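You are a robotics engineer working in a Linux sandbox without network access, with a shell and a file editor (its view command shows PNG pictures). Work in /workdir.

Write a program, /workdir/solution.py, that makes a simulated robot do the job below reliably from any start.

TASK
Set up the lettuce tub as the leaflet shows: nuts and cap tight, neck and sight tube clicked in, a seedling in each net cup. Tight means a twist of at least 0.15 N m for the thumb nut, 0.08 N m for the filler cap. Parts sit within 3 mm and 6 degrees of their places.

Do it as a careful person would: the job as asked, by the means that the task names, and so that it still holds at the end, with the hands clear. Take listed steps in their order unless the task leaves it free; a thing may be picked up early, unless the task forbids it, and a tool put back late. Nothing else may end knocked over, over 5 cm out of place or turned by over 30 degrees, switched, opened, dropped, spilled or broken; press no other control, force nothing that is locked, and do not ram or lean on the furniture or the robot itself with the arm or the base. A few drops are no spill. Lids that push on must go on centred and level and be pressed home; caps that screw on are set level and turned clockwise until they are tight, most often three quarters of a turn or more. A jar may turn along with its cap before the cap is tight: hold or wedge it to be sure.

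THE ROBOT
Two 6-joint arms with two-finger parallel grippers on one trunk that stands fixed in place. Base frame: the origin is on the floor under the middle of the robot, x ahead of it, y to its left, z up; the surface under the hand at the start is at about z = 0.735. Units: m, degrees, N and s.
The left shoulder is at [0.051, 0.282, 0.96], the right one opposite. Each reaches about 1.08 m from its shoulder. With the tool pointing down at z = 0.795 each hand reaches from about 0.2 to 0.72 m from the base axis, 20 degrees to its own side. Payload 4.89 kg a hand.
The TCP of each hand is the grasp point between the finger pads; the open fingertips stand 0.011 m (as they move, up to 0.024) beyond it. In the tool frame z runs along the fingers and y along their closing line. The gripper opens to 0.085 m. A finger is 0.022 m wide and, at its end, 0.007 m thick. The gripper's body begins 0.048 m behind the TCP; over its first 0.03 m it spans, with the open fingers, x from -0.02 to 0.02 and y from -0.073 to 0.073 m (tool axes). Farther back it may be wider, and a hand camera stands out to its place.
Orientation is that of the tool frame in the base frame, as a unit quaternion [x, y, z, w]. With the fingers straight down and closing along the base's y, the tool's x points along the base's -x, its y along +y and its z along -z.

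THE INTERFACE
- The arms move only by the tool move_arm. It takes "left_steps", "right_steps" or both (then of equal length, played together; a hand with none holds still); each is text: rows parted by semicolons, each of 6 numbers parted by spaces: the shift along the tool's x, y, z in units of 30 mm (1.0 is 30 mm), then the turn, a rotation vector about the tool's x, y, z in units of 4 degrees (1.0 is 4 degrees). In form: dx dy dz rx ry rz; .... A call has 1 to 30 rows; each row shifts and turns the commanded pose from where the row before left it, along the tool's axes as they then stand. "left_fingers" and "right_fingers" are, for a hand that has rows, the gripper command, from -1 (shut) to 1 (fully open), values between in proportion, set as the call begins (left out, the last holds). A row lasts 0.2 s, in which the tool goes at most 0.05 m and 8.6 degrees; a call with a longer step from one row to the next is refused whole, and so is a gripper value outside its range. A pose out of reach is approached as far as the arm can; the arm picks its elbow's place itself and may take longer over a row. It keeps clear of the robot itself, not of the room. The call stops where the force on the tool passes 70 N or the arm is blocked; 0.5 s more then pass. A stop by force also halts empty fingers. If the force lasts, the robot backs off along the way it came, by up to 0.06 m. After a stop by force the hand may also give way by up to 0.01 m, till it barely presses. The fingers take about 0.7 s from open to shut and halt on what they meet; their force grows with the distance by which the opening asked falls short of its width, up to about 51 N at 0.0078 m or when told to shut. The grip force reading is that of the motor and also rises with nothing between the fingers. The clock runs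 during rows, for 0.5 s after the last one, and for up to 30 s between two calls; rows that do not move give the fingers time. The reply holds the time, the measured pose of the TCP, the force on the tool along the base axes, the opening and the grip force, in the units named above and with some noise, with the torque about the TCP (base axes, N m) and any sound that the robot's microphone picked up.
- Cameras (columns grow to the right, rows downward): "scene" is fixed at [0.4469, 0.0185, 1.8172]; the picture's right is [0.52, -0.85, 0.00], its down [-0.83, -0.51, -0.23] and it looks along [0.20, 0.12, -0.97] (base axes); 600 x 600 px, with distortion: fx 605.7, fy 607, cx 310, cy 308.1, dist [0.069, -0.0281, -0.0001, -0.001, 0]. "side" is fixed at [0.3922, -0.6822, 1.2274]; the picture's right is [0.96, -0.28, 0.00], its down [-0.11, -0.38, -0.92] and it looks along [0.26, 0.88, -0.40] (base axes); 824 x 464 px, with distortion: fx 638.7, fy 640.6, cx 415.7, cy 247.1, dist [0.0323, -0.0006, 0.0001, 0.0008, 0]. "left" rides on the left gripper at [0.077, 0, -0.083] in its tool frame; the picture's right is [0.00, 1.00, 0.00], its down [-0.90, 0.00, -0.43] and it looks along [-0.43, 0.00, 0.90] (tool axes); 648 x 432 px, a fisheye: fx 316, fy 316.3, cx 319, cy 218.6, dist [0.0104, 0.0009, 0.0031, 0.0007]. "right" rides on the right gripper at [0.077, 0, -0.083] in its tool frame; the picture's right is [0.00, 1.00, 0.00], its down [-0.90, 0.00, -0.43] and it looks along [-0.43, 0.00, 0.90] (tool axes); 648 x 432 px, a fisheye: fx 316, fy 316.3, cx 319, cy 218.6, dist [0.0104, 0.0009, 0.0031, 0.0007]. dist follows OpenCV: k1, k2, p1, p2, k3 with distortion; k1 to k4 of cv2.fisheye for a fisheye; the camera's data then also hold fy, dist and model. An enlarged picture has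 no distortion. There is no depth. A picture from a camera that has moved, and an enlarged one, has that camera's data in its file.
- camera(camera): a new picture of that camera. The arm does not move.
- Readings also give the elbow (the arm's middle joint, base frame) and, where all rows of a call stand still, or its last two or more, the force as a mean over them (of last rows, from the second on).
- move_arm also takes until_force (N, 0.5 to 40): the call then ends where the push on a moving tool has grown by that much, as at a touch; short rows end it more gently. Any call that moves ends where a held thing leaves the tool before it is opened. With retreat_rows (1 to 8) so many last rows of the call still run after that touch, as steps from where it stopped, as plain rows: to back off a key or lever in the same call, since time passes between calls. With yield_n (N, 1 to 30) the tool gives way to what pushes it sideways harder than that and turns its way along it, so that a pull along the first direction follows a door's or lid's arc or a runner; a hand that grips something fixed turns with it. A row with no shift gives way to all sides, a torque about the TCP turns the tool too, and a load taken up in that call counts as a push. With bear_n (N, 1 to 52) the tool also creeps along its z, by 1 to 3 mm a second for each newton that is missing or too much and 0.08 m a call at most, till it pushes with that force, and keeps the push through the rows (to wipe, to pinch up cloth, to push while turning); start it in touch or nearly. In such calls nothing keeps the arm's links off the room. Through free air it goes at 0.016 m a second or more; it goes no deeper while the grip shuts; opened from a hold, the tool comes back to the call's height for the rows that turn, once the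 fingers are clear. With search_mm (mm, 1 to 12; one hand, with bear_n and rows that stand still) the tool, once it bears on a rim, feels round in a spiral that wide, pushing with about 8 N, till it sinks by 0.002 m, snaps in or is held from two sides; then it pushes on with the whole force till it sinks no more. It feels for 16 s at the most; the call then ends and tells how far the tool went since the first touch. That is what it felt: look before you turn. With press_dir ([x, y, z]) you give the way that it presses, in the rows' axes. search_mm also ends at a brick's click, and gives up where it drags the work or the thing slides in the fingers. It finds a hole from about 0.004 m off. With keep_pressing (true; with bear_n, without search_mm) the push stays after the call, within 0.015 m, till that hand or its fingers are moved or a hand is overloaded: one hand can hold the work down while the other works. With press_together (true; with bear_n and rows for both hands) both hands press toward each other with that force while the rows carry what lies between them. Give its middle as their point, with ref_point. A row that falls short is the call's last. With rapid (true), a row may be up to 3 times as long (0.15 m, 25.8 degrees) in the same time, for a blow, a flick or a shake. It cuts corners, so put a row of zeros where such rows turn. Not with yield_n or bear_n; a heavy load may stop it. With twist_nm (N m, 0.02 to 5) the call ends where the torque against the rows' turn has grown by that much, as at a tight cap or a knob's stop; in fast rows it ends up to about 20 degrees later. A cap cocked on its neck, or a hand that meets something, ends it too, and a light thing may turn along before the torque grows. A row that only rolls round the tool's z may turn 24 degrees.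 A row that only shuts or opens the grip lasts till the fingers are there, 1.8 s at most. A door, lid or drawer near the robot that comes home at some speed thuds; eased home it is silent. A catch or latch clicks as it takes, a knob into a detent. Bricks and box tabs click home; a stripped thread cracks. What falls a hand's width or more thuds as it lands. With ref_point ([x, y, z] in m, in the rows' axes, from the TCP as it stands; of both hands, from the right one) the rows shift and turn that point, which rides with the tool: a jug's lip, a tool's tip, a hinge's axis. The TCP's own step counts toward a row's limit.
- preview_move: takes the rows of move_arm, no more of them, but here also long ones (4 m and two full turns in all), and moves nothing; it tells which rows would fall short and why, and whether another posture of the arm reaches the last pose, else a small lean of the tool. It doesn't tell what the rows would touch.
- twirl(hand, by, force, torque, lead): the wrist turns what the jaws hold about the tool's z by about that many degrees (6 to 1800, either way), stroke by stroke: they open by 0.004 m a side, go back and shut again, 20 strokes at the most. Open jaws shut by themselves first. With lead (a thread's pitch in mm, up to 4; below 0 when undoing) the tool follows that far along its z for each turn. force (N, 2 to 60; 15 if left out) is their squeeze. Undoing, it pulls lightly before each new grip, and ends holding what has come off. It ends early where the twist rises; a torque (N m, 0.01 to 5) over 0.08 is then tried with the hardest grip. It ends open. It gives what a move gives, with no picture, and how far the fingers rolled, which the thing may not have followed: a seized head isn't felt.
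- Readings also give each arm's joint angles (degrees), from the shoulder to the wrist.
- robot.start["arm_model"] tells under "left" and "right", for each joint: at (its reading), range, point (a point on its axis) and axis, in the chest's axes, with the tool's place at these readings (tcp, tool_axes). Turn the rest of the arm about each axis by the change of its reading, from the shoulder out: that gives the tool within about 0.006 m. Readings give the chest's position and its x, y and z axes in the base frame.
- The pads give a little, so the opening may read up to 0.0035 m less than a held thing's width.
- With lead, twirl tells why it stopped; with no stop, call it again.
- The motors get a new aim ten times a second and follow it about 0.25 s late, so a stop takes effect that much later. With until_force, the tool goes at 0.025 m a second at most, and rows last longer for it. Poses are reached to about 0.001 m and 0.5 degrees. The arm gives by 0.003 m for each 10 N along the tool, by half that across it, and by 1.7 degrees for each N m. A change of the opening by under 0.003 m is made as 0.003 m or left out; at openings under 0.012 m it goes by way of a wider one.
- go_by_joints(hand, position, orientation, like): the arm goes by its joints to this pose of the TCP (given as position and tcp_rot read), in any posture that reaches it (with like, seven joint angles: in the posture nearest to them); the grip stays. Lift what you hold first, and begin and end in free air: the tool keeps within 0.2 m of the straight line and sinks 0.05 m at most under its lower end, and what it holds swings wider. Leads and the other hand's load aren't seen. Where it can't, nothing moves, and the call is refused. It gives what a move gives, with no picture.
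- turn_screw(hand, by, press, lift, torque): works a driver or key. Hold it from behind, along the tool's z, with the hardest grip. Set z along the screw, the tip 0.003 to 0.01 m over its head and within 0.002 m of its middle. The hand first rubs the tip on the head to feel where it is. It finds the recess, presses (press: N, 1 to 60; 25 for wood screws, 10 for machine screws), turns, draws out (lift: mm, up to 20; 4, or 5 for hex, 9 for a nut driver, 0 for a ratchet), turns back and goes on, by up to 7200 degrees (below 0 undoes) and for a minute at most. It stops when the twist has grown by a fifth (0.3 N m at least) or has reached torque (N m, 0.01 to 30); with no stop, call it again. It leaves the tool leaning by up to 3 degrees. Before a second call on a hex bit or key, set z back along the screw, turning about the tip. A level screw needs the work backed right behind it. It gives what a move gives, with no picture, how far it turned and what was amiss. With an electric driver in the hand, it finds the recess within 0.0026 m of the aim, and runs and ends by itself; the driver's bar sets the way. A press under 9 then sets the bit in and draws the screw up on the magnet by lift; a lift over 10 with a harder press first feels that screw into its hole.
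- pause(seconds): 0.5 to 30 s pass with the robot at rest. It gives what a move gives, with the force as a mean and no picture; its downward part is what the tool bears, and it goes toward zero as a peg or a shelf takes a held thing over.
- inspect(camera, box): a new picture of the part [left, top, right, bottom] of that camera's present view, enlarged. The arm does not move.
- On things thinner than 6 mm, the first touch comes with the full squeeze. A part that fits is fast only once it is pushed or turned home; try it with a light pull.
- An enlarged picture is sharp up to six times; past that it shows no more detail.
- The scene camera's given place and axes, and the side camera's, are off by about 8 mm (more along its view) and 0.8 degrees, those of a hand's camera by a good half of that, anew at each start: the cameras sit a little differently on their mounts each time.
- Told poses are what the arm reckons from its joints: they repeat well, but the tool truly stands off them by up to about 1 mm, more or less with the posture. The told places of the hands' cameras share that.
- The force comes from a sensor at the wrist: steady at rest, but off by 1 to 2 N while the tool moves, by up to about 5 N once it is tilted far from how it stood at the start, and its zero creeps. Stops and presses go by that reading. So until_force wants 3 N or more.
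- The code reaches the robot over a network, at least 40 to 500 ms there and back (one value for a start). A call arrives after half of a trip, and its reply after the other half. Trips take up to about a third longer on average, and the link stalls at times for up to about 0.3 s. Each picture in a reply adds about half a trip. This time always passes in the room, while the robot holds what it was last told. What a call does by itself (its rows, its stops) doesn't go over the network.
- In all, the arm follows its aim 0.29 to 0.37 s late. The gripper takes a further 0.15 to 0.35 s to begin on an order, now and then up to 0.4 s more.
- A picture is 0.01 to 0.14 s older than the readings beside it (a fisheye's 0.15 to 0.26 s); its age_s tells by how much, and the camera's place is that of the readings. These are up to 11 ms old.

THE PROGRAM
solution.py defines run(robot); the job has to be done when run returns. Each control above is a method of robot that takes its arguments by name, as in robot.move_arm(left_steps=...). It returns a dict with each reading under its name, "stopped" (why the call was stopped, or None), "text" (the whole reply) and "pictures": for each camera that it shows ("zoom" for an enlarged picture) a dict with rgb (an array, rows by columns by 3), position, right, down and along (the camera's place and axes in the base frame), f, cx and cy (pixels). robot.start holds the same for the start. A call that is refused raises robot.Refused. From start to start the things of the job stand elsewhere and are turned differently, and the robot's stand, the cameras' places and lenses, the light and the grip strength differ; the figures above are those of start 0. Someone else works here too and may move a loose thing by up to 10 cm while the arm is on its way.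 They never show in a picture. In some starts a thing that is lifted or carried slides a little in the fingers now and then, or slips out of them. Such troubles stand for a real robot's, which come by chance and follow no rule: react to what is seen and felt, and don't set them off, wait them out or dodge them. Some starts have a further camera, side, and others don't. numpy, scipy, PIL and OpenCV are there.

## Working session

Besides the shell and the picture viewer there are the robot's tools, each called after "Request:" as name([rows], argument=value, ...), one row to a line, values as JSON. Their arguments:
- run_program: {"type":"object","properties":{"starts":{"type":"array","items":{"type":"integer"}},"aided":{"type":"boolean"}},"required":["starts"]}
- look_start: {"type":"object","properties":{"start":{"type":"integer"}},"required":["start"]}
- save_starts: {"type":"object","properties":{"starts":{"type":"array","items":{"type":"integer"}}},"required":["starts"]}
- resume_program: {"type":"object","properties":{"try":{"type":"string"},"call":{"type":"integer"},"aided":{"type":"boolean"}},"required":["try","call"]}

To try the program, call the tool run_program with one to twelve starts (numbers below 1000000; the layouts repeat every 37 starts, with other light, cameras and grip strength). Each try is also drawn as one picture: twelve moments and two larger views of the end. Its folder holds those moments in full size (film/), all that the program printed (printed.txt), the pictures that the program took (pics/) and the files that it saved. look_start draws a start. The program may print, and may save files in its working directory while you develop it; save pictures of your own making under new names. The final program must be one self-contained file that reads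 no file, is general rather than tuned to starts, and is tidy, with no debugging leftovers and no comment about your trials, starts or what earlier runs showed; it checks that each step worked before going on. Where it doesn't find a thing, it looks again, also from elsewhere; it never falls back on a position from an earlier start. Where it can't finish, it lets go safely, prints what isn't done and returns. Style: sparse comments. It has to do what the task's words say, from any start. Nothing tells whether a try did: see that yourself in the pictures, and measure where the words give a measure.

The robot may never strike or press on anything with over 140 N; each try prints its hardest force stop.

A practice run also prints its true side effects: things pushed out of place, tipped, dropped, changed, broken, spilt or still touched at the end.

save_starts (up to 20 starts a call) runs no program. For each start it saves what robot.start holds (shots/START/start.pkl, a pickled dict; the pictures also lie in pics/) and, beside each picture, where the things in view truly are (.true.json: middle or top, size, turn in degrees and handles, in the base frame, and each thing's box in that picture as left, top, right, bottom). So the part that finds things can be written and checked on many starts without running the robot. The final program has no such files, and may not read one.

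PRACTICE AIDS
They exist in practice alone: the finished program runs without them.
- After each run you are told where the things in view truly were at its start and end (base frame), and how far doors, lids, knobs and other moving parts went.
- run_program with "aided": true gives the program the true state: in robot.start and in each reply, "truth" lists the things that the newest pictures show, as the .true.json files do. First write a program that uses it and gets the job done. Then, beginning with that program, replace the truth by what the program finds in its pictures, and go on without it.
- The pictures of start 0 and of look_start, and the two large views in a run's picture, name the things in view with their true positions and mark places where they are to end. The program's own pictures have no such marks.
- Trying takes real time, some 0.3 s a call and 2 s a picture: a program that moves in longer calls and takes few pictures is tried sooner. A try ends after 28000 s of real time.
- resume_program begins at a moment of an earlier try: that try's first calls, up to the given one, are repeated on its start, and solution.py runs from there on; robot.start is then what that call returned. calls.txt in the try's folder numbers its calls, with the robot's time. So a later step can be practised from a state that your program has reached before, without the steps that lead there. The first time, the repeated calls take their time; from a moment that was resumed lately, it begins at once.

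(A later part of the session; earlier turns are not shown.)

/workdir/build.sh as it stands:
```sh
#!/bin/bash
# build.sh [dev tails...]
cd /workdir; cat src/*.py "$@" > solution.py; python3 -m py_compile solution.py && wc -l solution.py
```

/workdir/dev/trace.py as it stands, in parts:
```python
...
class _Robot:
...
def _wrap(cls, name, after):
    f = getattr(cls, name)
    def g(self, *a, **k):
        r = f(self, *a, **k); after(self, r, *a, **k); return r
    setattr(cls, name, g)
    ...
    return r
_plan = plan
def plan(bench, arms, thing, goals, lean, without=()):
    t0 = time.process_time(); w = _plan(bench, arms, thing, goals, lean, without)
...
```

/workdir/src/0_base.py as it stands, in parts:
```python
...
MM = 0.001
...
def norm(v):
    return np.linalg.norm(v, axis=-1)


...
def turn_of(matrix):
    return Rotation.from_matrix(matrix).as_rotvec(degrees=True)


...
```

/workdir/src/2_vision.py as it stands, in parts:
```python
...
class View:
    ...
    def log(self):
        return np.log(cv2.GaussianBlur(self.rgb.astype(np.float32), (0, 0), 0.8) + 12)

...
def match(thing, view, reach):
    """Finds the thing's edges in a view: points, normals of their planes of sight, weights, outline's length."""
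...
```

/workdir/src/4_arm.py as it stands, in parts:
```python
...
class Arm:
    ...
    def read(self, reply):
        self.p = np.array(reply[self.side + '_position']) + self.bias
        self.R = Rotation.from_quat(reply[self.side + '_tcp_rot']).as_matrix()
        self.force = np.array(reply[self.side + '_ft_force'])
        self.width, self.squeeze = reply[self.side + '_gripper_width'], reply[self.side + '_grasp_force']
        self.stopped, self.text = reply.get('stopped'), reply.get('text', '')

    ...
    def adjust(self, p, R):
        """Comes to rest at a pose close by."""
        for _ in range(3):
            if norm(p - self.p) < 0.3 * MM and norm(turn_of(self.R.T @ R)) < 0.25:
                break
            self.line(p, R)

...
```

```bash
cd /workdir && cut -c1-260 runs/013_start6/log.txt | grep -v ' view [0-9]* bias'; grep -v '^   *#' runs/013_start0/log.txt | cut -c1-900
```

```text
        #1 move r 8 {'fingers': 1.0} [ 0.32 -0.55  1.08] F [ 0. -0.  0.] w85.2 g0.0 
        #2 move l 5 {'fingers': 1.0} [0.66 0.2  1.1 ] F [-0. -0.  0.] w85.2 g0.0 
        #4 move l 5 {'fingers': 1.0} [ -0.4   4.4 179.2] F [ 0. -1.  0.] w85.2 g0.0 
        #6 move l 10 {'fingers': 1.0} [ -0.8   3.7 180.2] F [ 0. -0. -1.] w85.2 g0.0 
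        #8 move l 7 {'fingers': 1.0} [-79.  -40.4 156.5] F [ 1.  0. -0.] w85.2 g0.0 
        #10 move l 11 {'fingers': 1.0} [  0.   94.3 153.8] F [-1.  0. -1.] w85.2 g0.0 
        #12 move l 6 {'fingers': 1.0} [ -0.8   2.9 180.1] F [ 0.  0. -0.] w85.2 g0.1 
  17.2 #13 align tub 0.88
  17.2 #13 align tub 1.18
  17.2 #13 cal left [0.76 0.18 0.81] [ 0.33 -0.02  0.23] [ 5.07  1.67 -6.13] [-0.55 -0.08 -0.31]
        #14 move l 9 {'fingers': 1.0} [-200.   151.6  205.7] F [-0. -0. -0.] w85.2 g0.1 
        #16 move l 8 {'fingers': 1.0} [110.3 130.5 205.7] F [-1. -0. -0.] w85.2 g0.0 
        #18 move l 7 {'fingers': 1.0} [-41.2 331.9 204.6] F [0. 0. 0.] w85.2 g0.1 
        #20 move l 9 {'fingers': 1.0} [-437.   332.6  263.3] F [-0. -0.  1.] w85.2 g0.0 
        #21 move r 16 {'fingers': 1.0} [-29.4 -13.4 175.1] F [ 0. -1.  0.] w85.2 g0.1 
        #23 move r 10 {'fingers': 1.0} [-27.1 -14.7 177.7] F [-0. -1. -0.] w85.2 g0.0 
        #25 move r 7 {'fingers': 1.0} [ -0.3 -89.4 156.4] F [ 1. -0.  0.] w85.2 g0.1 
        #27 move r 11 {'fingers': 1.0} [-78.6  46.  155.9] F [ 0. -1. -1.] w85.2 g0.0 
        #29 move r 7 {'fingers': 1.0} [-26.7 -14.6 177.3] F [ 0. -1.  0.] w85.2 g0.1 
  43.4 #30 align tub 1.12
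  43.4 #30 align tub 1.70
  43.4 #30 cal right [0.76 0.18 0.82] [-0.1  -0.19  0.4 ] [-1.79 -0.19  3.43] [-0.    0.32 -0.58]
        #31 move r 11 {'fingers': 1.0} [  71.2 -158.   200.8] F [-0. -0.  0.] w85.2 g0.2 
        #33 move r 7 {'fingers': 1.0} [ 130.3 -438.8  206.2] F [ 0. -0.  0.] w85.2 g0.0 
        #35 move r 8 {'fingers': 1.0} [-190.3 -437.7  206.1] F [ 0. -0.  0.] w85.2 g0.0 
        #37 move r 7 {'fingers': 1.0} [-200.8 -138.4  205.3] F [-0. -1.  0.] w85.2 g0.2 
  54.4 #38 align lid 0.52
  54.4 #38 survey lid@[ 46.3 280.1 -54.9] t0 s0.79 leaflet@[305.8  23.1  54.6] t61 s0.18 cap@[-216.5 -219.9  -78.7] t0 s0.94 nut@[-257.3 -340.9  -77.9] t0 s0.94 float@[-138.1 -353.8  -64.9] t90 s0.96 cup@[ -25.4 -220.6  -69.7] t0 s0.92 cup@[   0.1 -300.   -69.
        #39 move r 7 {'fingers': 1.0} [-187.  -353.7   85.1] F [-0. -1.  0.] w85.2 g0.0 
        #41 move r 9 {'fingers': 1.0} [-186.6 -354.2   85.2] F [-0. -1.  0.] w85.2 g0.2 
  66.2 #42 examine float@[-138.3 -354.4  -60.9] t91 s0.96 -> float@[-138.3 -354.4  -60.9] t91 s0.96 [19, 20]
  66.2 #42 plan float@[-138.3 -354.4  -60.9] t91 s0.96 0 -> right lean 57 width 5 open 18 cost 5.0 float@[-205.  -60.  -80.] t0 s0.00 0.6s
        #43 move r 6 {'fingers': -0.58} [-196.  -354.     8.6] F [ 1. -0. -0.] w18.4 g0.0 
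  69.4 #44 confirm float@[-138.1 -355.   -62.1] t90 s0.94 [ 0.2  -0.22 -0.49] shows 1.00
        #45 move r 3  [-196.4 -353.2    8.9] F [ 0. -1.  0.] w18.4 g0.1 
        #46 move r 3  [-196.1 -354.2    8.9] F [ 0. -1.  0.] w18.4 g0.1 
        #47 move r 3  [-196.1 -354.2    8.9] F [ 0. -1.  0.] w18.4 g0.1 
        #48 move r 16 {'until_force': 5} [-195.7 -354.3  -47. ] F [ 0. -2.  0.] w18.4 g0.1 
        #49 move r 3  [-196.6 -353.8  -46.2] F [ 0. -1. -1.] w18.4 g0.2 
        #50 move r 3  [-196.4 -354.9  -47.1] F [ 0. -1. -0.] w18.4 g0.0 
        #51 move r 3  [-195.6 -353.7  -46.1] F [ 0. -1. -1.] w18.4 g0.0 
        #52 move r 1 {'fingers': -1.0} [-195.6 -353.6  -46.2] F [ 0. -1. -1.] w4.8 g46.6 
        #53 move r 4  [-195.9 -353.4  -21.3] F [ 0. -1. -0.] w4.8 g46.6 
        #54 move r 22  [-212.6  -46.8    8.1] F [-1. -1.  1.] w4.8 g46.6 
  90.4 #55 load float@[-205.1  -60.6  -51.1] t0 s0.29 [-0.55 -0.08  0.83] [-0.16 -0.09 -0.16] shows 0.15 view 22
        #56 move r 14 {'until_force': 3} [-212.2  -46.2  -20.8] F [-1. -1.  2.] w4.8 g46.1 stopped in row 11 (right hand): the force on the tool changed by as much as was asked; the commanded pose now 
        #57 move r 1 {'fingers': -0.58} [-212.2  -46.2  -20.8] F [-1. -1.  0.] w18.0 g0.0 
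        #58 move r 5  [-212.5  -45.8   39.3] F [-1. -1.  1.] w18.0 g0.1 
        #59 move r 12 {'fingers': 1.0} [-204.3  -58.6  120. ] F [-0. -0.  1.] w85.2 g0.1 
        #61 move r 9 {'fingers': 1.0} [-203.5  -58.5  119.2] F [0. 0. 0.] w85.2 g0.0 
 102.8 #62 examine float@[-204.6  -59.8  -78.8] t0 s1.00 -> float@[-204.6  -60.1  -79.6] t0 s0.87 [23, 24]
 102.8 #62 plan float@[-204.6  -60.1  -79.6] t0 s0.87 0 -> right lean 0 width 5 open 18 cost 1.4 float@[ -52.  -100.   -67.5] t0 s0.00 0.3s
        #63 move r 4 {'fingers': -0.58} [-205.2  -59.1   61.5] F [ 0. -0.  0.] w18.0 g0.1 
 105.1 #64 confirm float@[-203.7  -59.9  -79.6] t0 s0.90 [ 0.86  0.25 -0.01] shows 1.00
        #65 move r 3  [-204.2  -58.7   62.1] F [-0.  0.  0.] w18.0 g0.0 
        #66 move r 3  [-203.   -59.5   61.9] F [-0. -0. -0.] w18.0 g0.2 
        #67 move r 3  [-203.7  -59.1   62.5] F [-1. -1.  1.] w18.0 g0.0 
        #68 move r 16 {'until_force': 5} [-203.8  -59.4    5.9] F [-0. -0.  0.] w18.0 g0.0 
        #69 move r 3  [-204.   -59.5    6.8] F [-0. -1.  0.] w18.0 g0.0 
        #70 move r 3  [-203.9  -59.6    6.7] F [-1. -1.  0.] w18.0 g0.0 
        #71 move r 3  [-202.9  -59.2    6.9] F [-1. -0. -0.] w18.0 g0.1 
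        #72 move r 1 {'fingers': -1.0} [-202.9  -59.2    6.9] F [-0. -0.  0.] w4.8 g46.3 
        #73 move r 4  [-202.8  -59.    32.3] F [-0. -1. -0.] w4.8 g46.6 
        #74 move r 19  [ -52.1 -100.    40.6] F [-0. -1.  0.] w4.8 g46.2 
 125.6 #75 load float@[-44.4 -95.5 -45.3] t10 s0.74 [-0.5  -0.15 -0.06] [ -0.08 -10.48  -0.17] shows 0.83 view 26
 125.6 #75 drift [0.72 1.68 0.  ]
        #76 move r 3  [-51.2 -98.1  40.2] F [ 0. -0.  0.] w4.8 g46.3 
        #77 move r 3  [-51.1 -98.1  40.1] F [ 0. -0.  0.] w4.8 g46.2 
        #78 move r 3  [-51.1 -98.1  40.2] F [ 0. -0.  0.] w4.8 g46.5 
        #79 move r 5 {'until_force': 4} [-51.3 -98.1  31.7] F [-1. -1.  1.] w4.8 g46.8 
        #80 move r 3  [-50.9 -98.1  32. ] F [-0. -1.  1.] w4.8 g46.4 
        #81 move r 3  [-51.  -98.1  31.9] F [-0. -1.  1.] w4.8 g46.2 
        #82 move r 3  [-50.8 -98.5  31.9] F [0. 1. 1.] w4.8 g45.9 
        #83 move r 12 {'until_force': 4} [-50.3 -98.2  19.9] F [-1. -1.  0.] w4.8 g46.4 stopped in row 12 (right hand): the force on the tool changed by as much as was asked; the commanded pose now 
        #84 move r 1 {'fingers': -0.58} [-50.3 -98.2  19.9] F [-0. -1. -0.] w18.0 g0.1 
        #85 move r 4  [-50.  -97.9  79.5] F [-1. -0.  0.] w18.0 g0.0 
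        #86 move r 15 {'fingers': 1.0} [-442.8 -724.6  272.3] F [-0. -0. -0.] w85.2 g0.1 
        #87 move l 11 {'fingers': 1.0} [ 46.3 280.2 185.3] F [ 0. -0. -0.] w85.2 g0.1 
        #89 move l 9 {'fingers': 1.0} [ 46.4 281.7 185.6] F [ 0.  0. -0.] w85.2 g0.2 
 151.8 #90 align lid 0.74
 151.8 #90 examine lid@[ 46.3 280.1 -54.9] t0 s0.79 -> lid@[ 46.5 280.4 -54.2] t1 s1.00 [27, 28]
 151.8 #90 plan lid@[ 46.5 280.4 -54.2] t1 s1.00 0 -> left lean 0 width 12 open 32 cost 1.3 lid@[-0. -0.  5.] t0 s0.00 0.0s
        #91 move l 5 {'fingers': -0.25} [ 47.3 281.3  27.8] F [-0. -0. -1.] w32.0 g0.1 
 154.4 #92 confirm lid@[ 46.3 280.3 -55.5] t0 s0.73 [-0.18 -0.02 -1.34] shows 0.73
        #93 move l 3  [ 46.4 281.1  28.4] F [ 1. -0. -0.] w32.0 g0.1 
        #94 move l 3  [ 46.4 281.   28.4] F [ 1.  0. -1.] w32.0 g0.1 
        #95 move l 3  [ 46.4 281.1  27.3] F [ 1. -0. -0.] w32.0 g0.0 
        #96 move l 16 {'until_force': 5} [ 46.1 279.7 -27.2] F [ 0.  0. -0.] w32.0 g0.1 
        #97 move l 3  [ 46.4 280.8 -28. ] F [ 0. -0. -0.] w32.0 g0.1 
        #98 move l 3  [ 46.3 280.8 -27.9] F [ 0. -1. -1.] w32.0 g0.0 
        #99 move l 3  [ 46.4 280.8 -28. ] F [-0. -1. -1.] w32.0 g0.1 
        #100 move l 1 {'fingers': -1.0} [ 46.4 280.8 -28. ] F [ 1. -0. -1.] w12.0 g50.1 
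        #101 move l 4  [ 46.3 280.9  -3.5] F [-0.  0. -3.] w12.0 g49.9 
        #102 move l 22  [ 0.1 -0.3 73.3] F [ 0. -0. -2.] w12.0 g49.6 
 175.5 #103 load lid@[-0.1 -0.1 46.1] t0 s0.67 [-0.29  0.05 -0.06] [-0.22 -0.34 -0.08] shows 0.67 view 30
        #104 move l 8 {'until_force': 4} [-0.1  0.3 52.1] F [ 0.  0. -2.] w12.0 g49.8 
        #105 move l 3  [-0.1  0.3 52.6] F [ 0. -0. -2.] w12.0 g50.2 
        #106 move l 13 {'until_force': 4} [ 0.5  0.4 33.7] F [ 1.  0. -0.] w12.0 g50.0 stopped in row 12 (left hand): the force on the tool changed by as much as was asked; the commanded pose now l
        #107 move l 1 {'fingers': -0.25} [ 0.5  0.4 33.7] F [ 1.  0. -0.] w32.0 g0.0 
        #108 move l 4  [ 0.6  0.5 94. ] F [ 1.  0. -1.] w32.4 g0.0 
        #109 move l 4 {'fingers': 1.0} [  0.4   1.  165.2] F [ 0.  1. -1.] w84.8 g0.0 
        #111 move l 11 {'fingers': 1.0} [  0.5   0.4 164.7] F [ 1. -0. -0.] w85.2 g0.0 
 190.4 #112 align lid 0.51
        #113 move l 12 {'fingers': 1.0} [-438.2  332.6  263.6] F [ 1.  0. -0.] w84.8 g0.1 
 193.9 #113 end: real 190 s, cpu 13 s
  17.9 #13 align tub 1.07
  17.9 #13 align tub 1.59
  17.9 #13 cal left [0.66 0.23 0.81] [ 0.05 -0.23 -0.31] [-5.31 -0.57  4.43] [-0.3   0.15 -0.04]
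  45.5 #30 align tub 1.13
  45.5 #30 align tub 1.76
  45.5 #30 cal right [0.66 0.23 0.82] [ 0.18 -0.24 -0.31] [-1.4  -2.36 -6.58] [-0.37 -0.3  -0.19]
  57.1 #38 align lid 0.59
  57.1 #38 survey lid@[ 43.9 280.1 -53.8] t0 s0.85 leaflet@[300.9   7.6  53.9] t62 s0.21 float@[ -80.7 -209.   -70.5] t0 s0.98 nut@[-126.3 -233.   -72.1] t39 s0.93 cap@[-228.7 -316.9  -78.8] t0 s0.95 cup@[-103.9 -338.2  -70.2] t0 s0.86 cup@[  -0.5 -214.   -70.8] t0 s0.90 cup@[   1.9 -347.   -70.6] t0 s0.88 cup@[  70.6 -201.9  -71.1] t0 s0.92 cup@[  84.6 -298.8  -71.1] t0 s0.90 cup@[  85.9 -383.8  -71. ] t0 s0.88 seedling@[ 153.8 -210.5  -71.4] t0 s0.66 tube@[ 116.2 -324.   -60.4] t92 s0.76 seedling@[ 169.  -103.9  -71.6] t0 s0.76 seedling@[169.6  35.5 -71.7] t0 s0.80 neck@[ 204.4 -300.   -71.5] t0 s0.90 seedling@[165.1 107.3 -71.8] t0 s0.70 seedling@[169.6 175.7 -71.8] t0 s0.81 nut@[ -80.9 -270.   -70.4] t0 s0.76 seedling@[129.9 -45.  -71.5] t0 s0.58
  68.8 #42 examine float@[ -80.7 -209.   -70.5] t0 s0.98 -> float@[ -80.1 -209.9  -70.5] t0 s0.96 [19, 20]
  68.8 #42 plan float@[ -80.1 -209.9  -70.5] t0 s0.96 0 -> right lean 0 width 5 open 18 cost 1.4 float@[ -52.  -100.   -67.5] t0 s0.00 0.5s
  73.0 #44 confirm float@[ -80.3 -209.9  -70.5] t0 s0.99 [-0.11  0.02 -0.01] shows 1.00
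  94.0 #55 load float@[-42.5 -94.4 -42.9] t14 s0.71 [ 0.05 -0.01 -0.79] [ -0.06 -13.84  -0.05] shows 0.75 view 22
  94.0 #55 drift [-0.49 -0.1  -0.  ]
 119.7 #68 align lid 0.78
 119.7 #68 examine lid@[ 43.9 280.1 -53.8] t0 s0.85 -> lid@[ 43.5 280.3 -52.7] t0 s1.00 [23, 24]
 119.7 #68 plan lid@[ 43.5 280.3 -52.7] t0 s1.00 0 -> left lean 0 width 12 open 32 cost 1.3 lid@[ 0. -0.  5.] t0 s0.00 0.0s
 122.8 #70 confirm lid@[ 43.4 279.8 -54.3] t0 s0.76 [-0.14 -0.51 -1.69] shows 0.75
 148.1 #83 load lid@[-0.8  1.4 45.7] t0 s0.67 [0.83 0.01 0.43] [ 0.1  -0.05  0.15] shows 0.67 view 26
 171.5 #97 align lid 0.48
 174.7 #98 end: real 169 s, cpu 12 s
```

```bash
cd /workdir && python3 - <<'EOF'
s=open('src/4_arm.py').read()
s=s.replace("""        for _ in range(3):
            if norm(p - self.p) < 0.3 * MM and norm(turn_of(self.R.T @ R)) < 0.25:
                break
""","""        for _ in range(3):
            if norm((p - self.p) * [1, 1, 0.6]) < 0.6 * MM and norm(turn_of(self.R.T @ R)) < 0.4:
                break
""")
open('src/4_arm.py','w').write(s)
s=open('dev/trace.py').read()
s=s.replace("_plan = plan\n","""def _adj(arm, r, p, R): _say('        adjusted', (arm.p - p) / MM, turn_of(arm.R @ R.T), file=_log, flush=True)
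_wrap(Arm, 'adjust', _adj)
_plan = plan
""")
open('dev/trace.py','w').write(s)
EOF
./build.sh dev/trace.py
```

```text
1441 solution.py
```

Request:
run_program(starts=[0,1,2,3], aided=true)

```text
start 0: the program ran to its end; ended at 974 s after 340 calls; force stops 0; side effects: none; picture: runs/014_start0/film.png
truly, at the start (base frame, m): level float middle [0.58, 0.02, 0.792], turned -90.0 degrees; holed tub lid middle [0.705, 0.51, 0.77], turned 0.0 degrees; net cup middle [0.66, 0.015, 0.767], turned -90.0 degrees; lettuce seedling middle [0.83, 0.404, 0.786], turned -90.0 degrees; net cup middle [0.661, -0.118, 0.767], turned 124.0 degrees; lettuce seedling middle [0.831, 0.334, 0.786], turned -23.0 degrees; net cup middle [0.555, -0.108, 0.767], turned -1.0 degrees; lettuce seedling middle [0.831, 0.266, 0.786], turned 44.0 degrees; net cup middle [0.731, 0.027, 0.767], turned 25.0 degrees; lettuce seedling middle [0.791, 0.19, 0.786], turned 175.0 degrees; net cup middle [0.745, -0.07, 0.767], turned -90.0 degrees; lettuce seedling middle [0.829, 0.125, 0.786], turned 178.0 degrees; net cup middle [0.745, -0.155, 0.767], turned -90.0 degrees; lettuce seedling middle [0.813, 0.017, 0.786], turned 58.0 degrees; thumb nut middle [0.58, -0.04, 0.751], turned -90.0 degrees; thumb nut middle [0.531, -0.007, 0.744], turned 165.0 degrees
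truly, at the end (base frame, m): level float middle [0.609, 0.129, 0.796], turned -79.0 degrees; holed tub lid middle [0.661, 0.229, 0.83], turned -90.0 degrees; net cup middle [0.66, 0.015, 0.767], turned -90.0 degrees; lettuce seedling middle [0.83, 0.404, 0.786], turned -90.0 degrees; net cup middle [0.661, -0.118, 0.767], turned 124.0 degrees; lettuce seedling middle [0.831, 0.334, 0.786], turned -23.0 degrees; net cup middle [0.555, -0.108, 0.767], turned -1.0 degrees; lettuce seedling middle [0.831, 0.266, 0.786], turned 44.0 degrees; net cup middle [0.731, 0.027, 0.767], turned 25.0 degrees; lettuce seedling middle [0.791, 0.19, 0.786], turned 175.0 degrees; net cup middle [0.456, 0.171, 0.758], turned -90.0 degrees; lettuce seedling middle [0.829, 0.125, 0.786], turned 178.0 degrees; net cup middle [0.745, -0.155, 0.767], turned -90.0 degrees; lettuce seedling middle [0.813, 0.017, 0.786], turned 58.0 degrees; thumb nut middle [0.66, 0.101, 0.827], turned -21.0 degrees; thumb nut middle [0.66, 0.357, 0.827], turned 93.0 degrees

start 1: the program ran to its end; ended at 1472 s after 516 calls; force stops 0; side effects: lt plant1 broken; lt plant2 broken; picture: runs/014_start1/film.png
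truly, at the start (base frame, m): level float middle [0.545, -0.2, 0.783], turned -170.0 degrees; holed tub lid middle [0.805, 0.41, 0.77], turned 0.0 degrees; net cup middle [0.76, -0.085, 0.767], turned -90.0 degrees; lettuce seedling middle [0.93, 0.304, 0.786], turned -90.0 degrees; net cup middle [0.482, -0.095, 0.758], turned 122.0 degrees; lettuce seedling middle [0.931, 0.235, 0.786], turned -23.0 degrees; net cup middle [0.731, -0.19, 0.767], turned 74.0 degrees; lettuce seedling middle [0.931, 0.166, 0.786], turned 44.0 degrees; net cup middle [0.85, -0.062, 0.767], turned -19.0 degrees; lettuce seedling middle [0.93, 0.096, 0.786], turned 111.0 degrees; net cup middle [0.845, -0.17, 0.767], turned -90.0 degrees; lettuce seedling middle [0.929, 0.025, 0.786], turned 178.0 degrees; net cup middle [0.929, -0.101, 0.767], turned 2.0 degrees; lettuce seedling middle [0.876, 0.095, 0.786], turned 89.0 degrees; thumb nut middle [0.691, -0.281, 0.751], turned -70.0 degrees; thumb nut middle [0.642, -0.27, 0.751], turned -4.0 degrees
truly, at the end (base frame, m): level float middle [0.707, 0.03, 0.796], turned -157.0 degrees; holed tub lid middle [0.76, 0.132, 0.83], turned -91.0 degrees; net cup middle [0.807, 0.219, 0.809], turned -46.0 degrees; lettuce seedling middle [0.93, 0.304, 0.786], turned -90.0 degrees; net cup middle [0.714, 0.097, 0.809], turned 166.0 degrees; lettuce seedling middle [0.963, 0.221, 0.767], turned -115.0 degrees; net cup middle [0.806, 0.157, 0.809], turned 132.0 degrees; lettuce seedling middle [0.932, 0.168, 0.786], turned 52.0 degrees; net cup middle [0.716, 0.22, 0.809], turned -65.0 degrees; lettuce seedling middle [0.805, 0.219, 0.831], turned 167.0 degrees; net cup middle [0.805, 0.094, 0.809], turned -77.0 degrees; lettuce seedling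 middle [0.806, 0.157, 0.831], turned -123.0 degrees; net cup middle [0.714, 0.158, 0.809], turned -59.0 degrees; lettuce seedling middle [0.876, 0.095, 0.786], turned 89.0 degrees; thumb nut middle [0.761, 0.259, 0.827], turned 34.0 degrees; thumb nut middle [0.759, 0.003, 0.827], turned 24.0 degrees

start 2: the program ran to its end; ended at 1541 s after 549 calls; force stops 0; side effects: lt plant0 broken; lt plant2 broken; lt plant3 broken; picture: runs/014_start2/film.png
truly, at the start (base frame, m): level float middle [0.448, -0.235, 0.783], turned 2.0 degrees; holed tub lid middle [0.705, 0.41, 0.77], turned 0.0 degrees; net cup middle [0.639, -0.085, 0.767], turned 99.0 degrees; lettuce seedling middle [0.83, 0.304, 0.786], turned -90.0 degrees; net cup middle [0.495, -0.089, 0.758], turned -99.0 degrees; lettuce seedling middle [0.831, 0.234, 0.786], turned -23.0 degrees; net cup middle [0.668, -0.214, 0.767], turned -15.0 degrees; lettuce seedling middle [0.831, 0.166, 0.786], turned 44.0 degrees; net cup middle [0.745, -0.085, 0.767], turned -90.0 degrees; lettuce seedling middle [0.83, 0.096, 0.786], turned 111.0 degrees; net cup middle [0.911, -0.152, 0.756], turned -104.0 degrees; lettuce seedling middle [0.829, 0.025, 0.786], turned 178.0 degrees; net cup middle [0.745, -0.255, 0.767], turned -90.0 degrees; lettuce seedling middle [0.829, -0.046, 0.786], turned -115.0 degrees; thumb nut middle [0.433, -0.096, 0.742], turned -9.0 degrees; thumb nut middle [0.593, -0.228, 0.751], turned 134.0 degrees
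truly, at the end (base frame, m): level float middle [0.608, 0.029, 0.796], turned 32.0 degrees; holed tub lid middle [0.66, 0.128, 0.83], turned -90.0 degrees; net cup middle [0.706, 0.153, 0.809], turned -173.0 degrees; lettuce seedling middle [0.829, 0.303, 0.786], turned -87.0 degrees; net cup middle [0.705, 0.091, 0.809], turned -86.0 degrees; lettuce seedling middle [0.707, 0.217, 0.831], turned 29.0 degrees; net cup middle [0.614, 0.155, 0.809], turned -91.0 degrees; lettuce seedling middle [0.831, 0.166, 0.786], turned 48.0 degrees; net cup middle [0.706, 0.215, 0.809], turned -45.0 degrees; lettuce seedling middle [0.83, 0.096, 0.786], turned 110.0 degrees; net cup middle [0.616, 0.216, 0.809], turned -85.0 degrees; lettuce seedling middle [0.704, 0.153, 0.831], turned -153.0 degrees; net cup middle [0.615, 0.092, 0.809], turned -62.0 degrees; lettuce seedling middle [0.706, 0.089, 0.831], turned -93.0 degrees; thumb nut middle [0.66, 0.257, 0.827], turned -10.0 degrees; thumb nut middle [0.66, 0.001, 0.827], turned 120.0 degrees

start 3: the program ran to its end; ended at 823 s after 270 calls; force stops 0; side effects: none; picture: runs/014_start3/film.png
truly, at the start (base frame, m): level float middle [0.356, -0.01, 0.783], turned 4.0 degrees; holed tub lid middle [0.655, 0.51, 0.77], turned 0.0 degrees; net cup middle [0.592, -0.033, 0.767], turned 160.0 degrees; lettuce seedling middle [0.78, 0.404, 0.786], turned -90.0 degrees; net cup middle [0.422, -0.013, 0.758], turned -166.0 degrees; lettuce seedling middle [0.781, 0.334, 0.786], turned -23.0 degrees; net cup middle [0.651, -0.157, 0.767], turned 45.0 degrees; lettuce seedling middle [0.781, 0.266, 0.786], turned 44.0 degrees; net cup middle [0.684, 0.026, 0.767], turned -72.0 degrees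; lettuce seedling middle [0.78, 0.196, 0.786], turned 111.0 degrees; net cup middle [0.723, -0.06, 0.767], turned 96.0 degrees; lettuce seedling middle [0.779, 0.125, 0.786], turned 178.0 degrees; net cup middle [0.739, -0.168, 0.767], turned -122.0 degrees; lettuce seedling middle [0.78, 0.054, 0.786], turned -115.0 degrees; thumb nut middle [0.555, -0.118, 0.751], turned 118.0 degrees; thumb nut middle [0.507, 0.011, 0.751], turned -109.0 degrees
truly, at the end (base frame, m): level float middle [0.556, 0.13, 0.796], turned -4.0 degrees; holed tub lid middle [0.609, 0.23, 0.83], turned -90.0 degrees; net cup middle [0.592, -0.033, 0.767], turned 160.0 degrees; lettuce seedling middle [0.78, 0.404, 0.786], turned -90.0 degrees; net cup middle [0.422, -0.013, 0.758], turned -166.0 degrees; lettuce seedling middle [0.781, 0.334, 0.786], turned -23.0 degrees; net cup middle [0.651, -0.157, 0.767], turned 45.0 degrees; lettuce seedling middle [0.781, 0.266, 0.786], turned 44.0 degrees; net cup middle [0.684, 0.026, 0.767], turned -72.0 degrees; lettuce seedling middle [0.78, 0.196, 0.786], turned 111.0 degrees; net cup middle [0.723, -0.06, 0.767], turned 96.0 degrees; lettuce seedling middle [0.779, 0.125, 0.786], turned 178.0 degrees; net cup middle [0.739, -0.168, 0.767], turned -122.0 degrees; lettuce seedling middle [0.78, 0.054, 0.786], turned -115.0 degrees; thumb nut middle [0.609, 0.102, 0.827], turned 77.0 degrees; thumb nut middle [0.61, 0.358, 0.827], turned -83.0 degrees
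```

```bash
cd /workdir; cat > dev/brief.sh <<'EOF'
#!/bin/bash
# brief.sh run [from_call to_call]: the log without plain moves
awk -v a=${2:-0} -v b=${3:-99999} '{ if (match($0,/#[0-9]+/)) n=substr($0,RSTART+1,RLENGTH-1)+0; if (n>=a && n<=b) print }' /workdir/runs/$1/log.txt | grep -v -e ' view [0-9]* bias' -e 'adjusted' -e 'align ' | grep -E -v "move [lr] [0-9]+ (\{'fingers': 1.0\})? ?\[.*g[0-9.]+ $" | sed -e 's/^ *//' -e 's/stopped in row \([0-9]*\) ([a-z]* hand): the force on the tool changed.*/TOUCH r\1/' -e 's/  */ /g' -e "s/'//g" | cut -c1-${W:-230}
EOF
chmod +x dev/brief.sh; dev/brief.sh 014_start0 75 400 | grep -v -e 'until_force: 5} .*g0.[0-9] $' | head -150
```

```text
133.5 #75 load lid@[ 1.4 0.2 45.5] t0 s0.67 [0.05 0.05 0.27] [-0.05 -0.09 0.12] shows 0.67 view 26
#79 move l 8 {until_force: 4} [ 0.4 -0.8 52.9] F [ 0. -0. -1.] w11.9 g51.3 
#81 move l 13 {until_force: 4} [ 0.3 0.1 34.2] F [ 0. 0. -1.] w11.9 g50.6 TOUCH r11
#82 move l 1 {fingers: -0.25} [ 0.3 0.1 34.3] F [-0. -0. 0.] w32.1 g0.1 
159.5 #91 examine nut@[-127.1 -240.4 -76.9] t14 s0.93 -> nut@[-127.1 -240.4 -76.9] t14 s0.93 [29, 30]
159.5 #91 plan nut@[-127.1 -240.4 -76.9] t14 s0.93 0 -> left lean 0 width 26 open 39 cost 2.1 nut@[-205. -60. -80.] t0 s0.00 1.0s
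#92 move l 10 {fingers: -0.09} [-131.8 -235.4 8.4] F [-0. 0. 1.] w38.3 g0.0 
164.0 #93 confirm nut@[-125.9 -238.4 -76.7] t17 s0.86 [0.38 0.66 0.14] shows 1.00
#96 move l 1 {fingers: -1.0} [-135. -239.5 -47. ] F [-0. -0. 0.] w25.9 g50.8 
176.4 #99 load nut@[-204.5 -60.9 -51.5] t5 s0.72 [-1.25 -0.32 1.78] [0.1 4.82 0.06] shows 0.96 view 32
#100 move l 15 {until_force: 3} [-204.9 -60.3 -47.1] F [0. 0. 0.] w25.9 g50.7 TOUCH r11
#101 move l 1 {fingers: -0.09} [-204.9 -60.3 -47.1] F [0. 0. 0.] w38.9 g0.1 
187.9 #106 examine nut@[-205.1 -60.3 -78.1] t0 s1.00 -> nut@[-204.6 -60.7 -79. ] t0 s0.86 [33, 34]
187.9 #106 plan nut@[-204.6 -60.7 -79. ] t0 s0.86 0 -> left lean 0 width 26 open 39 cost 1.4 nut@[ 0.3 128. 5.9] t0 s0.00 0.1s
#107 move l 7 {fingers: -0.09} [-204.3 -60.5 3.2] F [ 0. -0. 0.] w38.3 g0.1 
190.9 #108 confirm nut@[-204.8 -60.7 -79. ] t0 s0.82 [-0.18 -0.04 0. ] shows 1.00
#112 move l 1 {fingers: -1.0} [-204.1 -60.8 -51.3] F [ 0. -0. 0.] w24.8 g50.5 
206.5 #115 load nut@[ 0.5 128.8 28.4] t2 s0.69 [-0.84 -0.12 1.65] [ 0.11 2.35 -0.01] shows 0.94 view 36
206.5 #115 drift [-0.97 -0. -0.01]
#117 move l 5 {until_force: 4} [ 0.1 127.5 49.5] F [-0. -0. -0.] w24.8 g50.7 
#119 move l 12 {until_force: 4} [ -1.3 127.9 38.4] F [ 0. -0. 0.] w24.3 g50.4 TOUCH r11
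#120 twir l 1 {by: 1800, force: 20, torque: 0.25, lead: 1} [ -0.9 128.3 34.8] F [ 0. -0. -0.] w36.7 g0.0 fingers rolled: 1040.0 strokes: 7
#121 twir l 1 {by: 1800, force: 20, torque: 0.25, lead: 1} [ -1.9 128. 33.2] F [ 0. -0. 0.] w35.9 g0.0 fingers rolled: 900.0 strokes: 6
#122 twir l 1 {by: 1800, force: 20, torque: 0.25, lead: 1} [ -1.7 128.5 32.9] F [ 0. -0. 0.] w35.9 g0.1 the twist at the wrist rose to the torque asked for fingers rolled: 239.0 strokes: 4 stopped: the twist at the wrist rose to t
#123 move l 1 {fingers: -0.09} [ -1.7 128.5 32.9] F [ 0. -0. -0.] w38.9 g0.0 
393.5 #128 examine nut@[ -78.8 -270.9 -70.3] t0 s0.84 -> nut@[ -78.8 -270.9 -70.3] t0 s0.84 [37, 38]
393.5 #128 plan nut@[ -78.8 -270.9 -70.3] t0 s0.84 0 -> left lean 0 width 26 open 39 cost 1.6 nut@[ -0. -128. 5.8] t0 s0.00 0.2s
#129 move l 4 {fingers: -0.09} [ -78.8 -271.1 12.1] F [ 0. -0. -0.] w38.9 g0.1 
396.1 #130 confirm nut@[ -78.8 -270.7 -70.3] t0 s0.79 [-0.03 0.27 0. ] shows 1.00
#132 move l 1 {fingers: -1.0} [ -78.3 -271. -42.2] F [ 0. -0. 0.] w25.9 g50.7 
408.9 #135 load nut@[ 2.3 -128.6 27.2] t1 s0.74 [-2.01 -0.22 3.08] [0.04 0.86 0.04] shows 0.96 view 40
408.9 #135 drift [ 1.37 0.11 -0.01]
#137 move l 5 {until_force: 4} [ 0.9 -127.7 49.9] F [ 0. -0. 0.] w25.9 g50.9 
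#138 move l 12 {until_force: 4} [ 1. -128. 38.9] F [-0. -0. 3.] w25.9 g50.5 
#139 twir l 1 {by: 1800, force: 20, torque: 0.25, lead: 1} [ -0.3 -128.3 36. ] F [ 0. -0. -0.] w38.9 g0.0 fingers rolled: 1050.0 strokes: 7
#140 twir l 1 {by: 1800, force: 20, torque: 0.25, lead: 1} [ 0.9 -128.4 33.3] F [ 0. -0. -0.] w38.9 g0.1 fingers rolled: 900.0 strokes: 6
#141 twir l 1 {by: 1800, force: 20, torque: 0.25, lead: 1} [ 0.9 -128.5 33.3] F [ 0. -0. -0.] w39.2 g0.1 the twist at the wrist rose to the torque asked for fingers rolled: 213.0 strokes: 4 stopped: the twist at the wrist rose to 
#142 move l 1 {fingers: -0.09} [ 0.9 -128.5 33.3] F [ 0. -0. -0.] w39.2 g0.1 
594.7 #147 examine tube@[ 117. -323.9 -59.5] t93 s0.78 -> tube@[ 116.2 -325. -59.1] t94 s0.76 [41, 42]
594.7 #147 plan tube@[ 116.2 -325. -59.1] t94 s0.76 0 -> None 0.2s
594.7 #147 plan tube@[ 116.2 -325. -59.1] t94 s0.76 1 -> left lean 57 width 18 open 24 cost 9.5 tube@[-205. -60. -80.] t0 s0.00 0.3s
600.6 #151 examine cup@[ 86.7 -299.9 -71. ] t0 s0.73 -> cup@[ 86.7 -299.9 -71. ] t0 s0.73 [43, 44]
600.6 #151 plan cup@[ 86.7 -299.9 -71. ] t0 s0.73 0 -> left lean 0 width 49 open 62 cost 1.4 cup@[-205. -60. -80.] t0 s0.00 1.8s
#152 move l 7 {fingers: 0.46} [ 87.5 -299.3 44. ] F [ 0. -0. 0.] w62.4 g0.1 
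605.5 #153 confirm cup@[ 86.5 -299.7 -71. ] t0 s0.69 [-0.24 0.16 0. ] shows 0.69
#157 move l 1 {fingers: 0.07} [ 86.6 -299.3 -10.8] F [ 0. -1. 0.] w47.5 g9.5 
622.0 #160 load cup@[-203.5 -60.4 -53.3] t1 s0.77 [-1.15 -0.08 2.19] [-0.18 -0.57 0.07] shows 0.92 view 46
#161 move l 14 {until_force: 3} [-204.3 -60.4 -18.8] F [ 0. -0. 0.] w47.5 g9.7 TOUCH r10
#162 move l 1 {fingers: 0.46} [-204.3 -60.4 -18.8] F [ 0. -0. -0.] w62.1 g0.0 
634.0 #167 examine tube@[ 116.5 -325.9 -60.6] t90 s0.71 -> tube@[ 116.6 -325.4 -60.9] t89 s0.87 [47, 48]
634.0 #167 plan tube@[ 116.6 -325.4 -60.9] t89 s0.87 0 -> left lean 57 width 18 open 24 cost 8.3 tube@[-205. -240. -80.] t0 s0.00 0.3s
#168 move l 5 {fingers: -0.44} [ 118.7 -281. 14.1] F [-1. 0. 1.] w24.0 g0.0 
636.8 #169 confirm tube@[ 116.4 -324.8 -59.1] t93 s0.67 [-0.09 0.48 -0.04] shows 1.00
#172 move l 1 {fingers: -1.0} [ 120. -279.4 -41.3] F [-2. -1. 3.] w17.3 g50.9 
650.8 #175 load tube@[-204.2 -238.4 -49.5] t0 s0.60 [0.02 0.14 0.78] [ 0.12 -0.43 0.17] shows 0.81 view 50
#176 move l 15 {until_force: 3} [-209.3 -258.1 -33.4] F [ 1. -1. -2.] w17.3 g50.4 TOUCH r11
#177 move l 1 {fingers: -0.44} [-209.2 -258.1 -33.4] F [ 1. -0. -2.] w23.5 g0.2 
663.6 #182 examine tube@[-204.6 -238.9 -78.1] t0 s1.00 -> tube@[-205.1 -238.9 -78.7] t0 s0.90 [51, 52]
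663.6 #182 plan tube@[-205.1 -238.9 -78.7] t0 s0.90 0 -> left lean 0 width 18 open 31 cost 1.8 tube@[-52. -99.9 0.4] t0 s0.00 0.2s
#183 move l 8 {fingers: -0.27} [-205.5 -239.1 30.4] F [ 0. -0. 0.] w30.8 g0.0 
667.0 #184 confirm tube@[-205.5 -238.4 -78.7] t0 s0.83 [-0.41 0.5 0. ] shows 1.00
#190 move l 1 {fingers: -1.0} [-205.1 -238.7 -22.8] F [ 0. -0. -0.] w16.7 g50.6 
685.1 #193 load tube@[-51.6 -99.5 42.7] t1 s0.43 [ 0.44 -0.16 0.07] [ 0.03 -0.53 -0.2 ] shows 0.69 view 54
685.1 #193 drift [ 0.87 0.16 -0.01]
#197 move l 10 {until_force: 4} [-50.5 -99.2 64.4] F [ 0. -0. -0.] w16.7 g50.2 
#200 move l 10 {until_force: 4} [-50.8 -99.6 61.4] F [ 0. -1. 0.] w16.7 g51.0 TOUCH r6
#201 move l 8 {bear_n: 8, search_mm: 3} [ -47.8 -100.6 57. ] F [-1. -1. 1.] w17.3 g50.4 stopped in row 8 (left hand): it sank and bears again, or is held from two sides; the commanded pose is now th the left tool went since the fi
#202 move l 8 {bear_n: 50} [ -48.3 -100.9 55.1] F [-15. 2. 49.] w17.3 g50.7 heard: snap
#203 move l 1 {fingers: -0.27} [ -48.4 -100.9 55.2] F [ 0. -0. -0.] w30.8 g0.0 
726.0 #209 examine neck@[ 204.8 -299.4 -71.5] t0 s0.94 -> neck@[ 204.8 -299.4 -71.5] t0 s0.94 [55, 56]
726.0 #209 plan neck@[ 204.8 -299.4 -71.5] t0 s0.94 0 -> right lean 0 width 26 open 39 cost 1.7 neck@[ 52. -100. -1.2] t0 s0.00 0.2s
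#210 move r 7 {fingers: -0.09} [ 205.5 -299.5 19.5] F [ 0. -0. 0.] w38.9 g0.0 
729.0 #211 confirm neck@[ 204.8 -299.1 -71.5] t0 s0.96 [-0.05 0.22 -0.01] shows 1.00
#213 move r 1 {fingers: -1.0} [ 205.1 -299.2 -34.7] F [1. 0. 2.] w26.7 g50.9 
741.3 #216 load neck@[ 51.5 -100.3 18.6] t1 s0.77 [0.64 0.12 0.16] [0.1 0.67 0.09] shows 0.75 view 58
741.3 #216 drift [0.74 0.38 0. ]
#217 move r 5 {until_force: 4} [ 52.4 -100.2 45.4] F [ 0. -0. 0.] w26.7 g51.3 
#219 move r 11 {until_force: 4} [ 52.8 -100.1 34.9] F [ 1. -0. 3.] w26.7 g50.7 
#220 move r 8 {bear_n: 50} [ 53.5 -99.6 33.4] F [-10. -8. 51.] w26.7 g51.0 heard: snap
#221 move r 1 {fingers: -0.09} [ 53.9 -99.4 33.5] F [ 0. -0. 1.] w38.3 g0.1 
761.0 #226 examine cap@[-229. -318.5 -78.5] t0 s0.99 -> cap@[-229. -318.5 -78.5] t0 s0.99 [59, 60]
761.0 #226 plan cap@[-229. -318.5 -78.5] t0 s0.99 0 -> right lean 0 width 35 open 48 cost 1.6 cap@[ 52. -100. 10.5] t0 s0.00 0.2s
#227 move r 8 {fingers: 0.12} [-228.5 -318.8 3.3] F [ 0. -0. 0.] w48.1 g0.1 
764.4 #228 confirm cap@[-229.2 -319.1 -78.5] t0 s1.00 [-0.23 -0.61 -0. ] shows 1.00
#231 move r 1 {fingers: -0.34} [-228.9 -319.4 -52.8] F [ 0. -0. 1.] w34.8 g30.8 
779.6 #234 load cap@[ 51.7 -100.9 39.5] t5 s0.89 [ 1.1 0.51 -1.04] [ 0.05 -4.49 -0.07] shows 1.00 view 62
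779.6 #234 drift [ 0.69 0.44 -0.01]
#236 move r 6 {until_force: 4} [ 53.1 -99.8 53.2] F [ 0. -0. 0.] w34.8 g29.7 
#237 move r 12 {until_force: 4} [ 53.5 -99.2 43.7] F [ 1. -0. 1.] w34.8 g30.6 TOUCH r11
#238 twir r 1 {by: 1800, force: 20, torque: 0.13, lead: 2} [ 53.3 -99.6 43.3] F [ 0. -0. 1.] w34.8 g50.5 it has come off its thread and is still held heard: pop fingers rolled: 78.0 strokes: 2 stopped: it has come off its thread a
#239 move r 1 {fingers: 0.12} [ 53.4 -99.6 43.3] F [ 0. -1. 0.] w47.5 g0.1 heard: snap
795.7 #240 Trying again: the filler cap did not get tight.
#241 move r 1 {fingers: 0.31} [ 53.2 -100. 103. ] F [ 1. -0. 0.] w55.6 g0.1 
879.0 #285 Trying again: no filler cap is in sight.
904.0 #301 examine cap@[ -21.4 -430.5 -54.2] t73 s0.55 -> None [87, 88]
965.9 #335 Trying again: no filler cap is in sight.
971.7 #339 Not done: the filler cap is not in place.
974.1 #340 end: real 1219 s, cpu 38 s
```

```bash
cd /workdir && for s in 1 2 3; do echo == $s; grep -n -E 'heard|twir|Trying|Not done|search_mm' runs/014_start$s/log.txt | sed -e 's/  */ /g' -e "s/'//g" -e 's/stopped in row \([0-9]*\) ([a-z]* hand): //' -e 's/{by[^}]*}//' | cut -d: -f2- | cut -c1-200; done; sed -n '238,240p' runs/014_start0/calls.txt | cut -c1-600
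```

```text
== 1
 #125 move l 8 {bear_n: 8, search_mm: 3} [ 0.2 128.8 37.7] F [ 0. -1. 1.] w25.6 g51.2 it sank and bears again, or is held from two sides; the commanded pose is now th the left tool went since the firs
 #126 twir l 1  [ 0.1 128.8 35.3] F [-0. 0. 1.] w38.0 g0.0 fingers rolled: 1050.0 strokes: 7
 #127 twir l 1  [ -2.3 128.5 33.8] F [0. 0. 0.] w38.0 g0.0 fingers rolled: 900.0 strokes: 6
 #128 twir l 1  [ -1.8 128.5 33.8] F [-0. 0. 0.] w35.9 g0.0 the twist at the wrist rose to the torque asked for fingers rolled: 241.0 strokes: 4 stopped: the twist at the wrist rose to the torque aske
 #148 move r 8 {bear_n: 8, search_mm: 3} [ 1.1 -129.3 38.9] F [ 1. -0. 1.] w25.6 g51.0 it sank and bears again, or is held from two sides; the commanded pose is now t the right tool went since the fir
 #149 twir r 1  [ 2.4 -129.4 36.6] F [ 1. -1. 0.] w38.4 g0.1 fingers rolled: 1040.0 strokes: 7
 #150 twir r 1  [ 2.2 -129.9 35.2] F [ 0. -0. -0.] w38.4 g0.0 fingers rolled: 900.0 strokes: 6
 #151 twir r 1  [ 2.6 -130. 35.3] F [ 0. -1. -0.] w38.0 g0.2 the twist at the wrist rose to the torque asked for fingers rolled: 232.0 strokes: 4 stopped: the twist at the wrist rose to the torque ask
 #221 move l 8 {bear_n: 50} [ -49.4 -100.8 37.9] F [-2. 2. 34.] w16.7 g50.6 heard: snap
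 #240 move r 8 {bear_n: 8, search_mm: 3} [ 54.1 -100.1 35. ] F [0. 0. 0.] w25.6 g51.0 it sank and bears again, or is held from two sides; the commanded pose is now t the right tool went since the firs
 #241 move r 8 {bear_n: 50} [ 54. -99.7 33.4] F [-9. -5. 50.] w25.6 g50.7 heard: snap
 #264 move r 8 {bear_n: 8, search_mm: 3} [ 53.4 -97.1 44.3] F [ 0. -1. 0.] w34.4 g27.3 it sank and bears again, or is held from two sides; the commanded pose is now t the right tool went since the fir
 #265 twir r 1  [ 51.3 -98.6 39.5] F [-1. -0. 0.] w50.7 g0.2 heard: snap fingers rolled: 1040.0 strokes: 7
 #266 twir r 1  [ 50.8 -98.3 38.6] F [-0. -1. -0.] w50.7 g0.0 the twist at the wrist rose to the torque asked for fingers rolled: 128.0 strokes: 3 stopped: the twist at the wrist rose to the torque as
 992.2 #273 Trying again: there is no free way for the hand.
1319.7 #432 Trying again: the grip missed the seedling.
1402.5 #479 Trying again: the seedling did not come up: the held thing left the tool; the commanded pose is now the measured one.
1431.4 #496 Trying again: the grip missed the seedling.
1460.7 #512 Trying again: there is no free way for the hand.
1465.8 #515 Not done: the seedling is not in place.
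== 2
 #79 move l 8 {bear_n: 8, search_mm: 3} [ 0.9 -0.5 32.7] F [-1. 0. 6.] w12.0 g37.5 the left tool went since the first touch: [0.0006, 0.0001, -0.0009]
 #124 move l 8 {bear_n: 8, search_mm: 3} [ -1.4 128.4 37.8] F [-0. 0. 0.] w25.6 g37.5 it sank and bears again, or is held from two sides; the commanded pose is now th the left tool went since the firs
 #125 twir l 1  [ -1.1 129.5 34.9] F [ 0. 0. -0.] w38.4 g0.1 fingers rolled: 1050.0 strokes: 7
 #126 twir l 1  [ -1.5 129.8 33.5] F [-0. -0. -1.] w38.0 g0.1 fingers rolled: 900.0 strokes: 6
 #127 twir l 1  [ -0.7 129.6 33.2] F [-0. -0. 0.] w38.0 g0.1 the twist at the wrist rose to the torque asked for fingers rolled: 236.0 strokes: 4 stopped: the twist at the wrist rose to the torque ask
 #151 move l 8 {bear_n: 8, search_mm: 3} [ 0.3 -127.4 40. ] F [ 0. -0. 0.] w24.3 g37.3 it sank and bears again, or is held from two sides; the commanded pose is now th the left tool went since the fir
 #152 twir l 1  [ 1.2 -127. 37.8] F [-0. -0. -0.] w37.2 g0.0 fingers rolled: 1060.0 strokes: 7
 #153 twir l 1  [ 1.1 -127.4 36.5] F [ 0. -0. -1.] w35.9 g0.0 fingers rolled: 900.0 strokes: 6
 #154 twir l 1  [ 1.1 -127.6 36.4] F [-0. -0. -1.] w35.9 g0.1 the twist at the wrist rose to the torque asked for fingers rolled: 205.0 strokes: 4 stopped: the twist at the wrist rose to the torque as
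 #191 move r 8 {bear_n: 50} [ -52.3 -100. 54.7] F [-9. -7. 48.] w17.3 g37.7 heard: snap
 #210 move r 8 {bear_n: 8, search_mm: 3} [ 54.3 -99.8 34.6] F [1. 0. 1.] w26.0 g38.0 it sank and bears again, or is held from two sides; the commanded pose is now t the right tool went since the first
 #211 move r 8 {bear_n: 50} [ 54.6 -99.2 33.1] F [-10. -6. 49.] w26.0 g37.8 heard: snap
 #250 move r 8 {bear_n: 8, search_mm: 3} [ 53.3 -99. 45. ] F [ 0. -0. 1.] w34.8 g36.6 it sank and bears again, or is held from two sides; the commanded pose is now t the right tool went since the firs
 #251 twir r 1  [ 54.1 -98.6 39. ] F [ 1. 0. -0.] w51.1 g0.0 fingers rolled: 1050.0 strokes: 7
 #252 twir r 1  [ 54.3 -98.6 39.2] F [1. 0. 0.] w51.1 g0.0 the twist at the wrist rose to the torque asked for fingers rolled: 20.0 strokes: 2 stopped: the twist at the wrist rose to the torque asked 
1339.7 #444 Trying again: the grip missed the seedling.
1404.1 #478 Trying again: the grip missed the seedling.
1479.6 #514 Trying again: the grip missed the seedling.
1505.8 #529 Trying again: the grip missed the seedling.
1531.3 #544 Trying again: the grip missed the seedling.
1536.8 #548 Not done: the seedling is not in place.
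== 3
 #113 twir l 1  [ 1.1 129. 37. ] F [-0. -0. -0.] w36.0 g0.0 fingers rolled: 1040.0 strokes: 7
 #114 twir l 1  [ 1.3 128.4 35.2] F [-0. 0. -1.] w36.0 g0.2 fingers rolled: 900.0 strokes: 6
 #115 twir l 1  [ 1.3 128.3 35.2] F [-0. 0. 0.] w36.0 g0.0 the twist at the wrist rose to the torque asked for fingers rolled: 230.0 strokes: 4 stopped: the twist at the wrist rose to the torque asked
 #134 twir l 1  [ -0.8 -128.2 35.7] F [-0. -0. -0.] w38.1 g0.1 fingers rolled: 1050.0 strokes: 7
 #135 twir l 1  [ 0.8 -127.8 33.8] F [-0. 0. 0.] w36.0 g0.0 fingers rolled: 900.0 strokes: 6
 #136 twir l 1  [ -0.4 -127.3 33.8] F [-0. 0. 0.] w36.7 g0.1 the twist at the wrist rose to the torque asked for fingers rolled: 230.0 strokes: 4 stopped: the twist at the wrist rose to the torque ask
 670.4 #184 Trying again: the hand did not arrive: None.
 719.1 #209 Trying again: the sight tube did not click.
 815.1 #265 Trying again: no sight tube is in sight.
 821.0 #269 Not done: the sight tube is not in place.
238 792.4 s twirl
239 793.9 s move_arm
240 795.7 s move_arm
```

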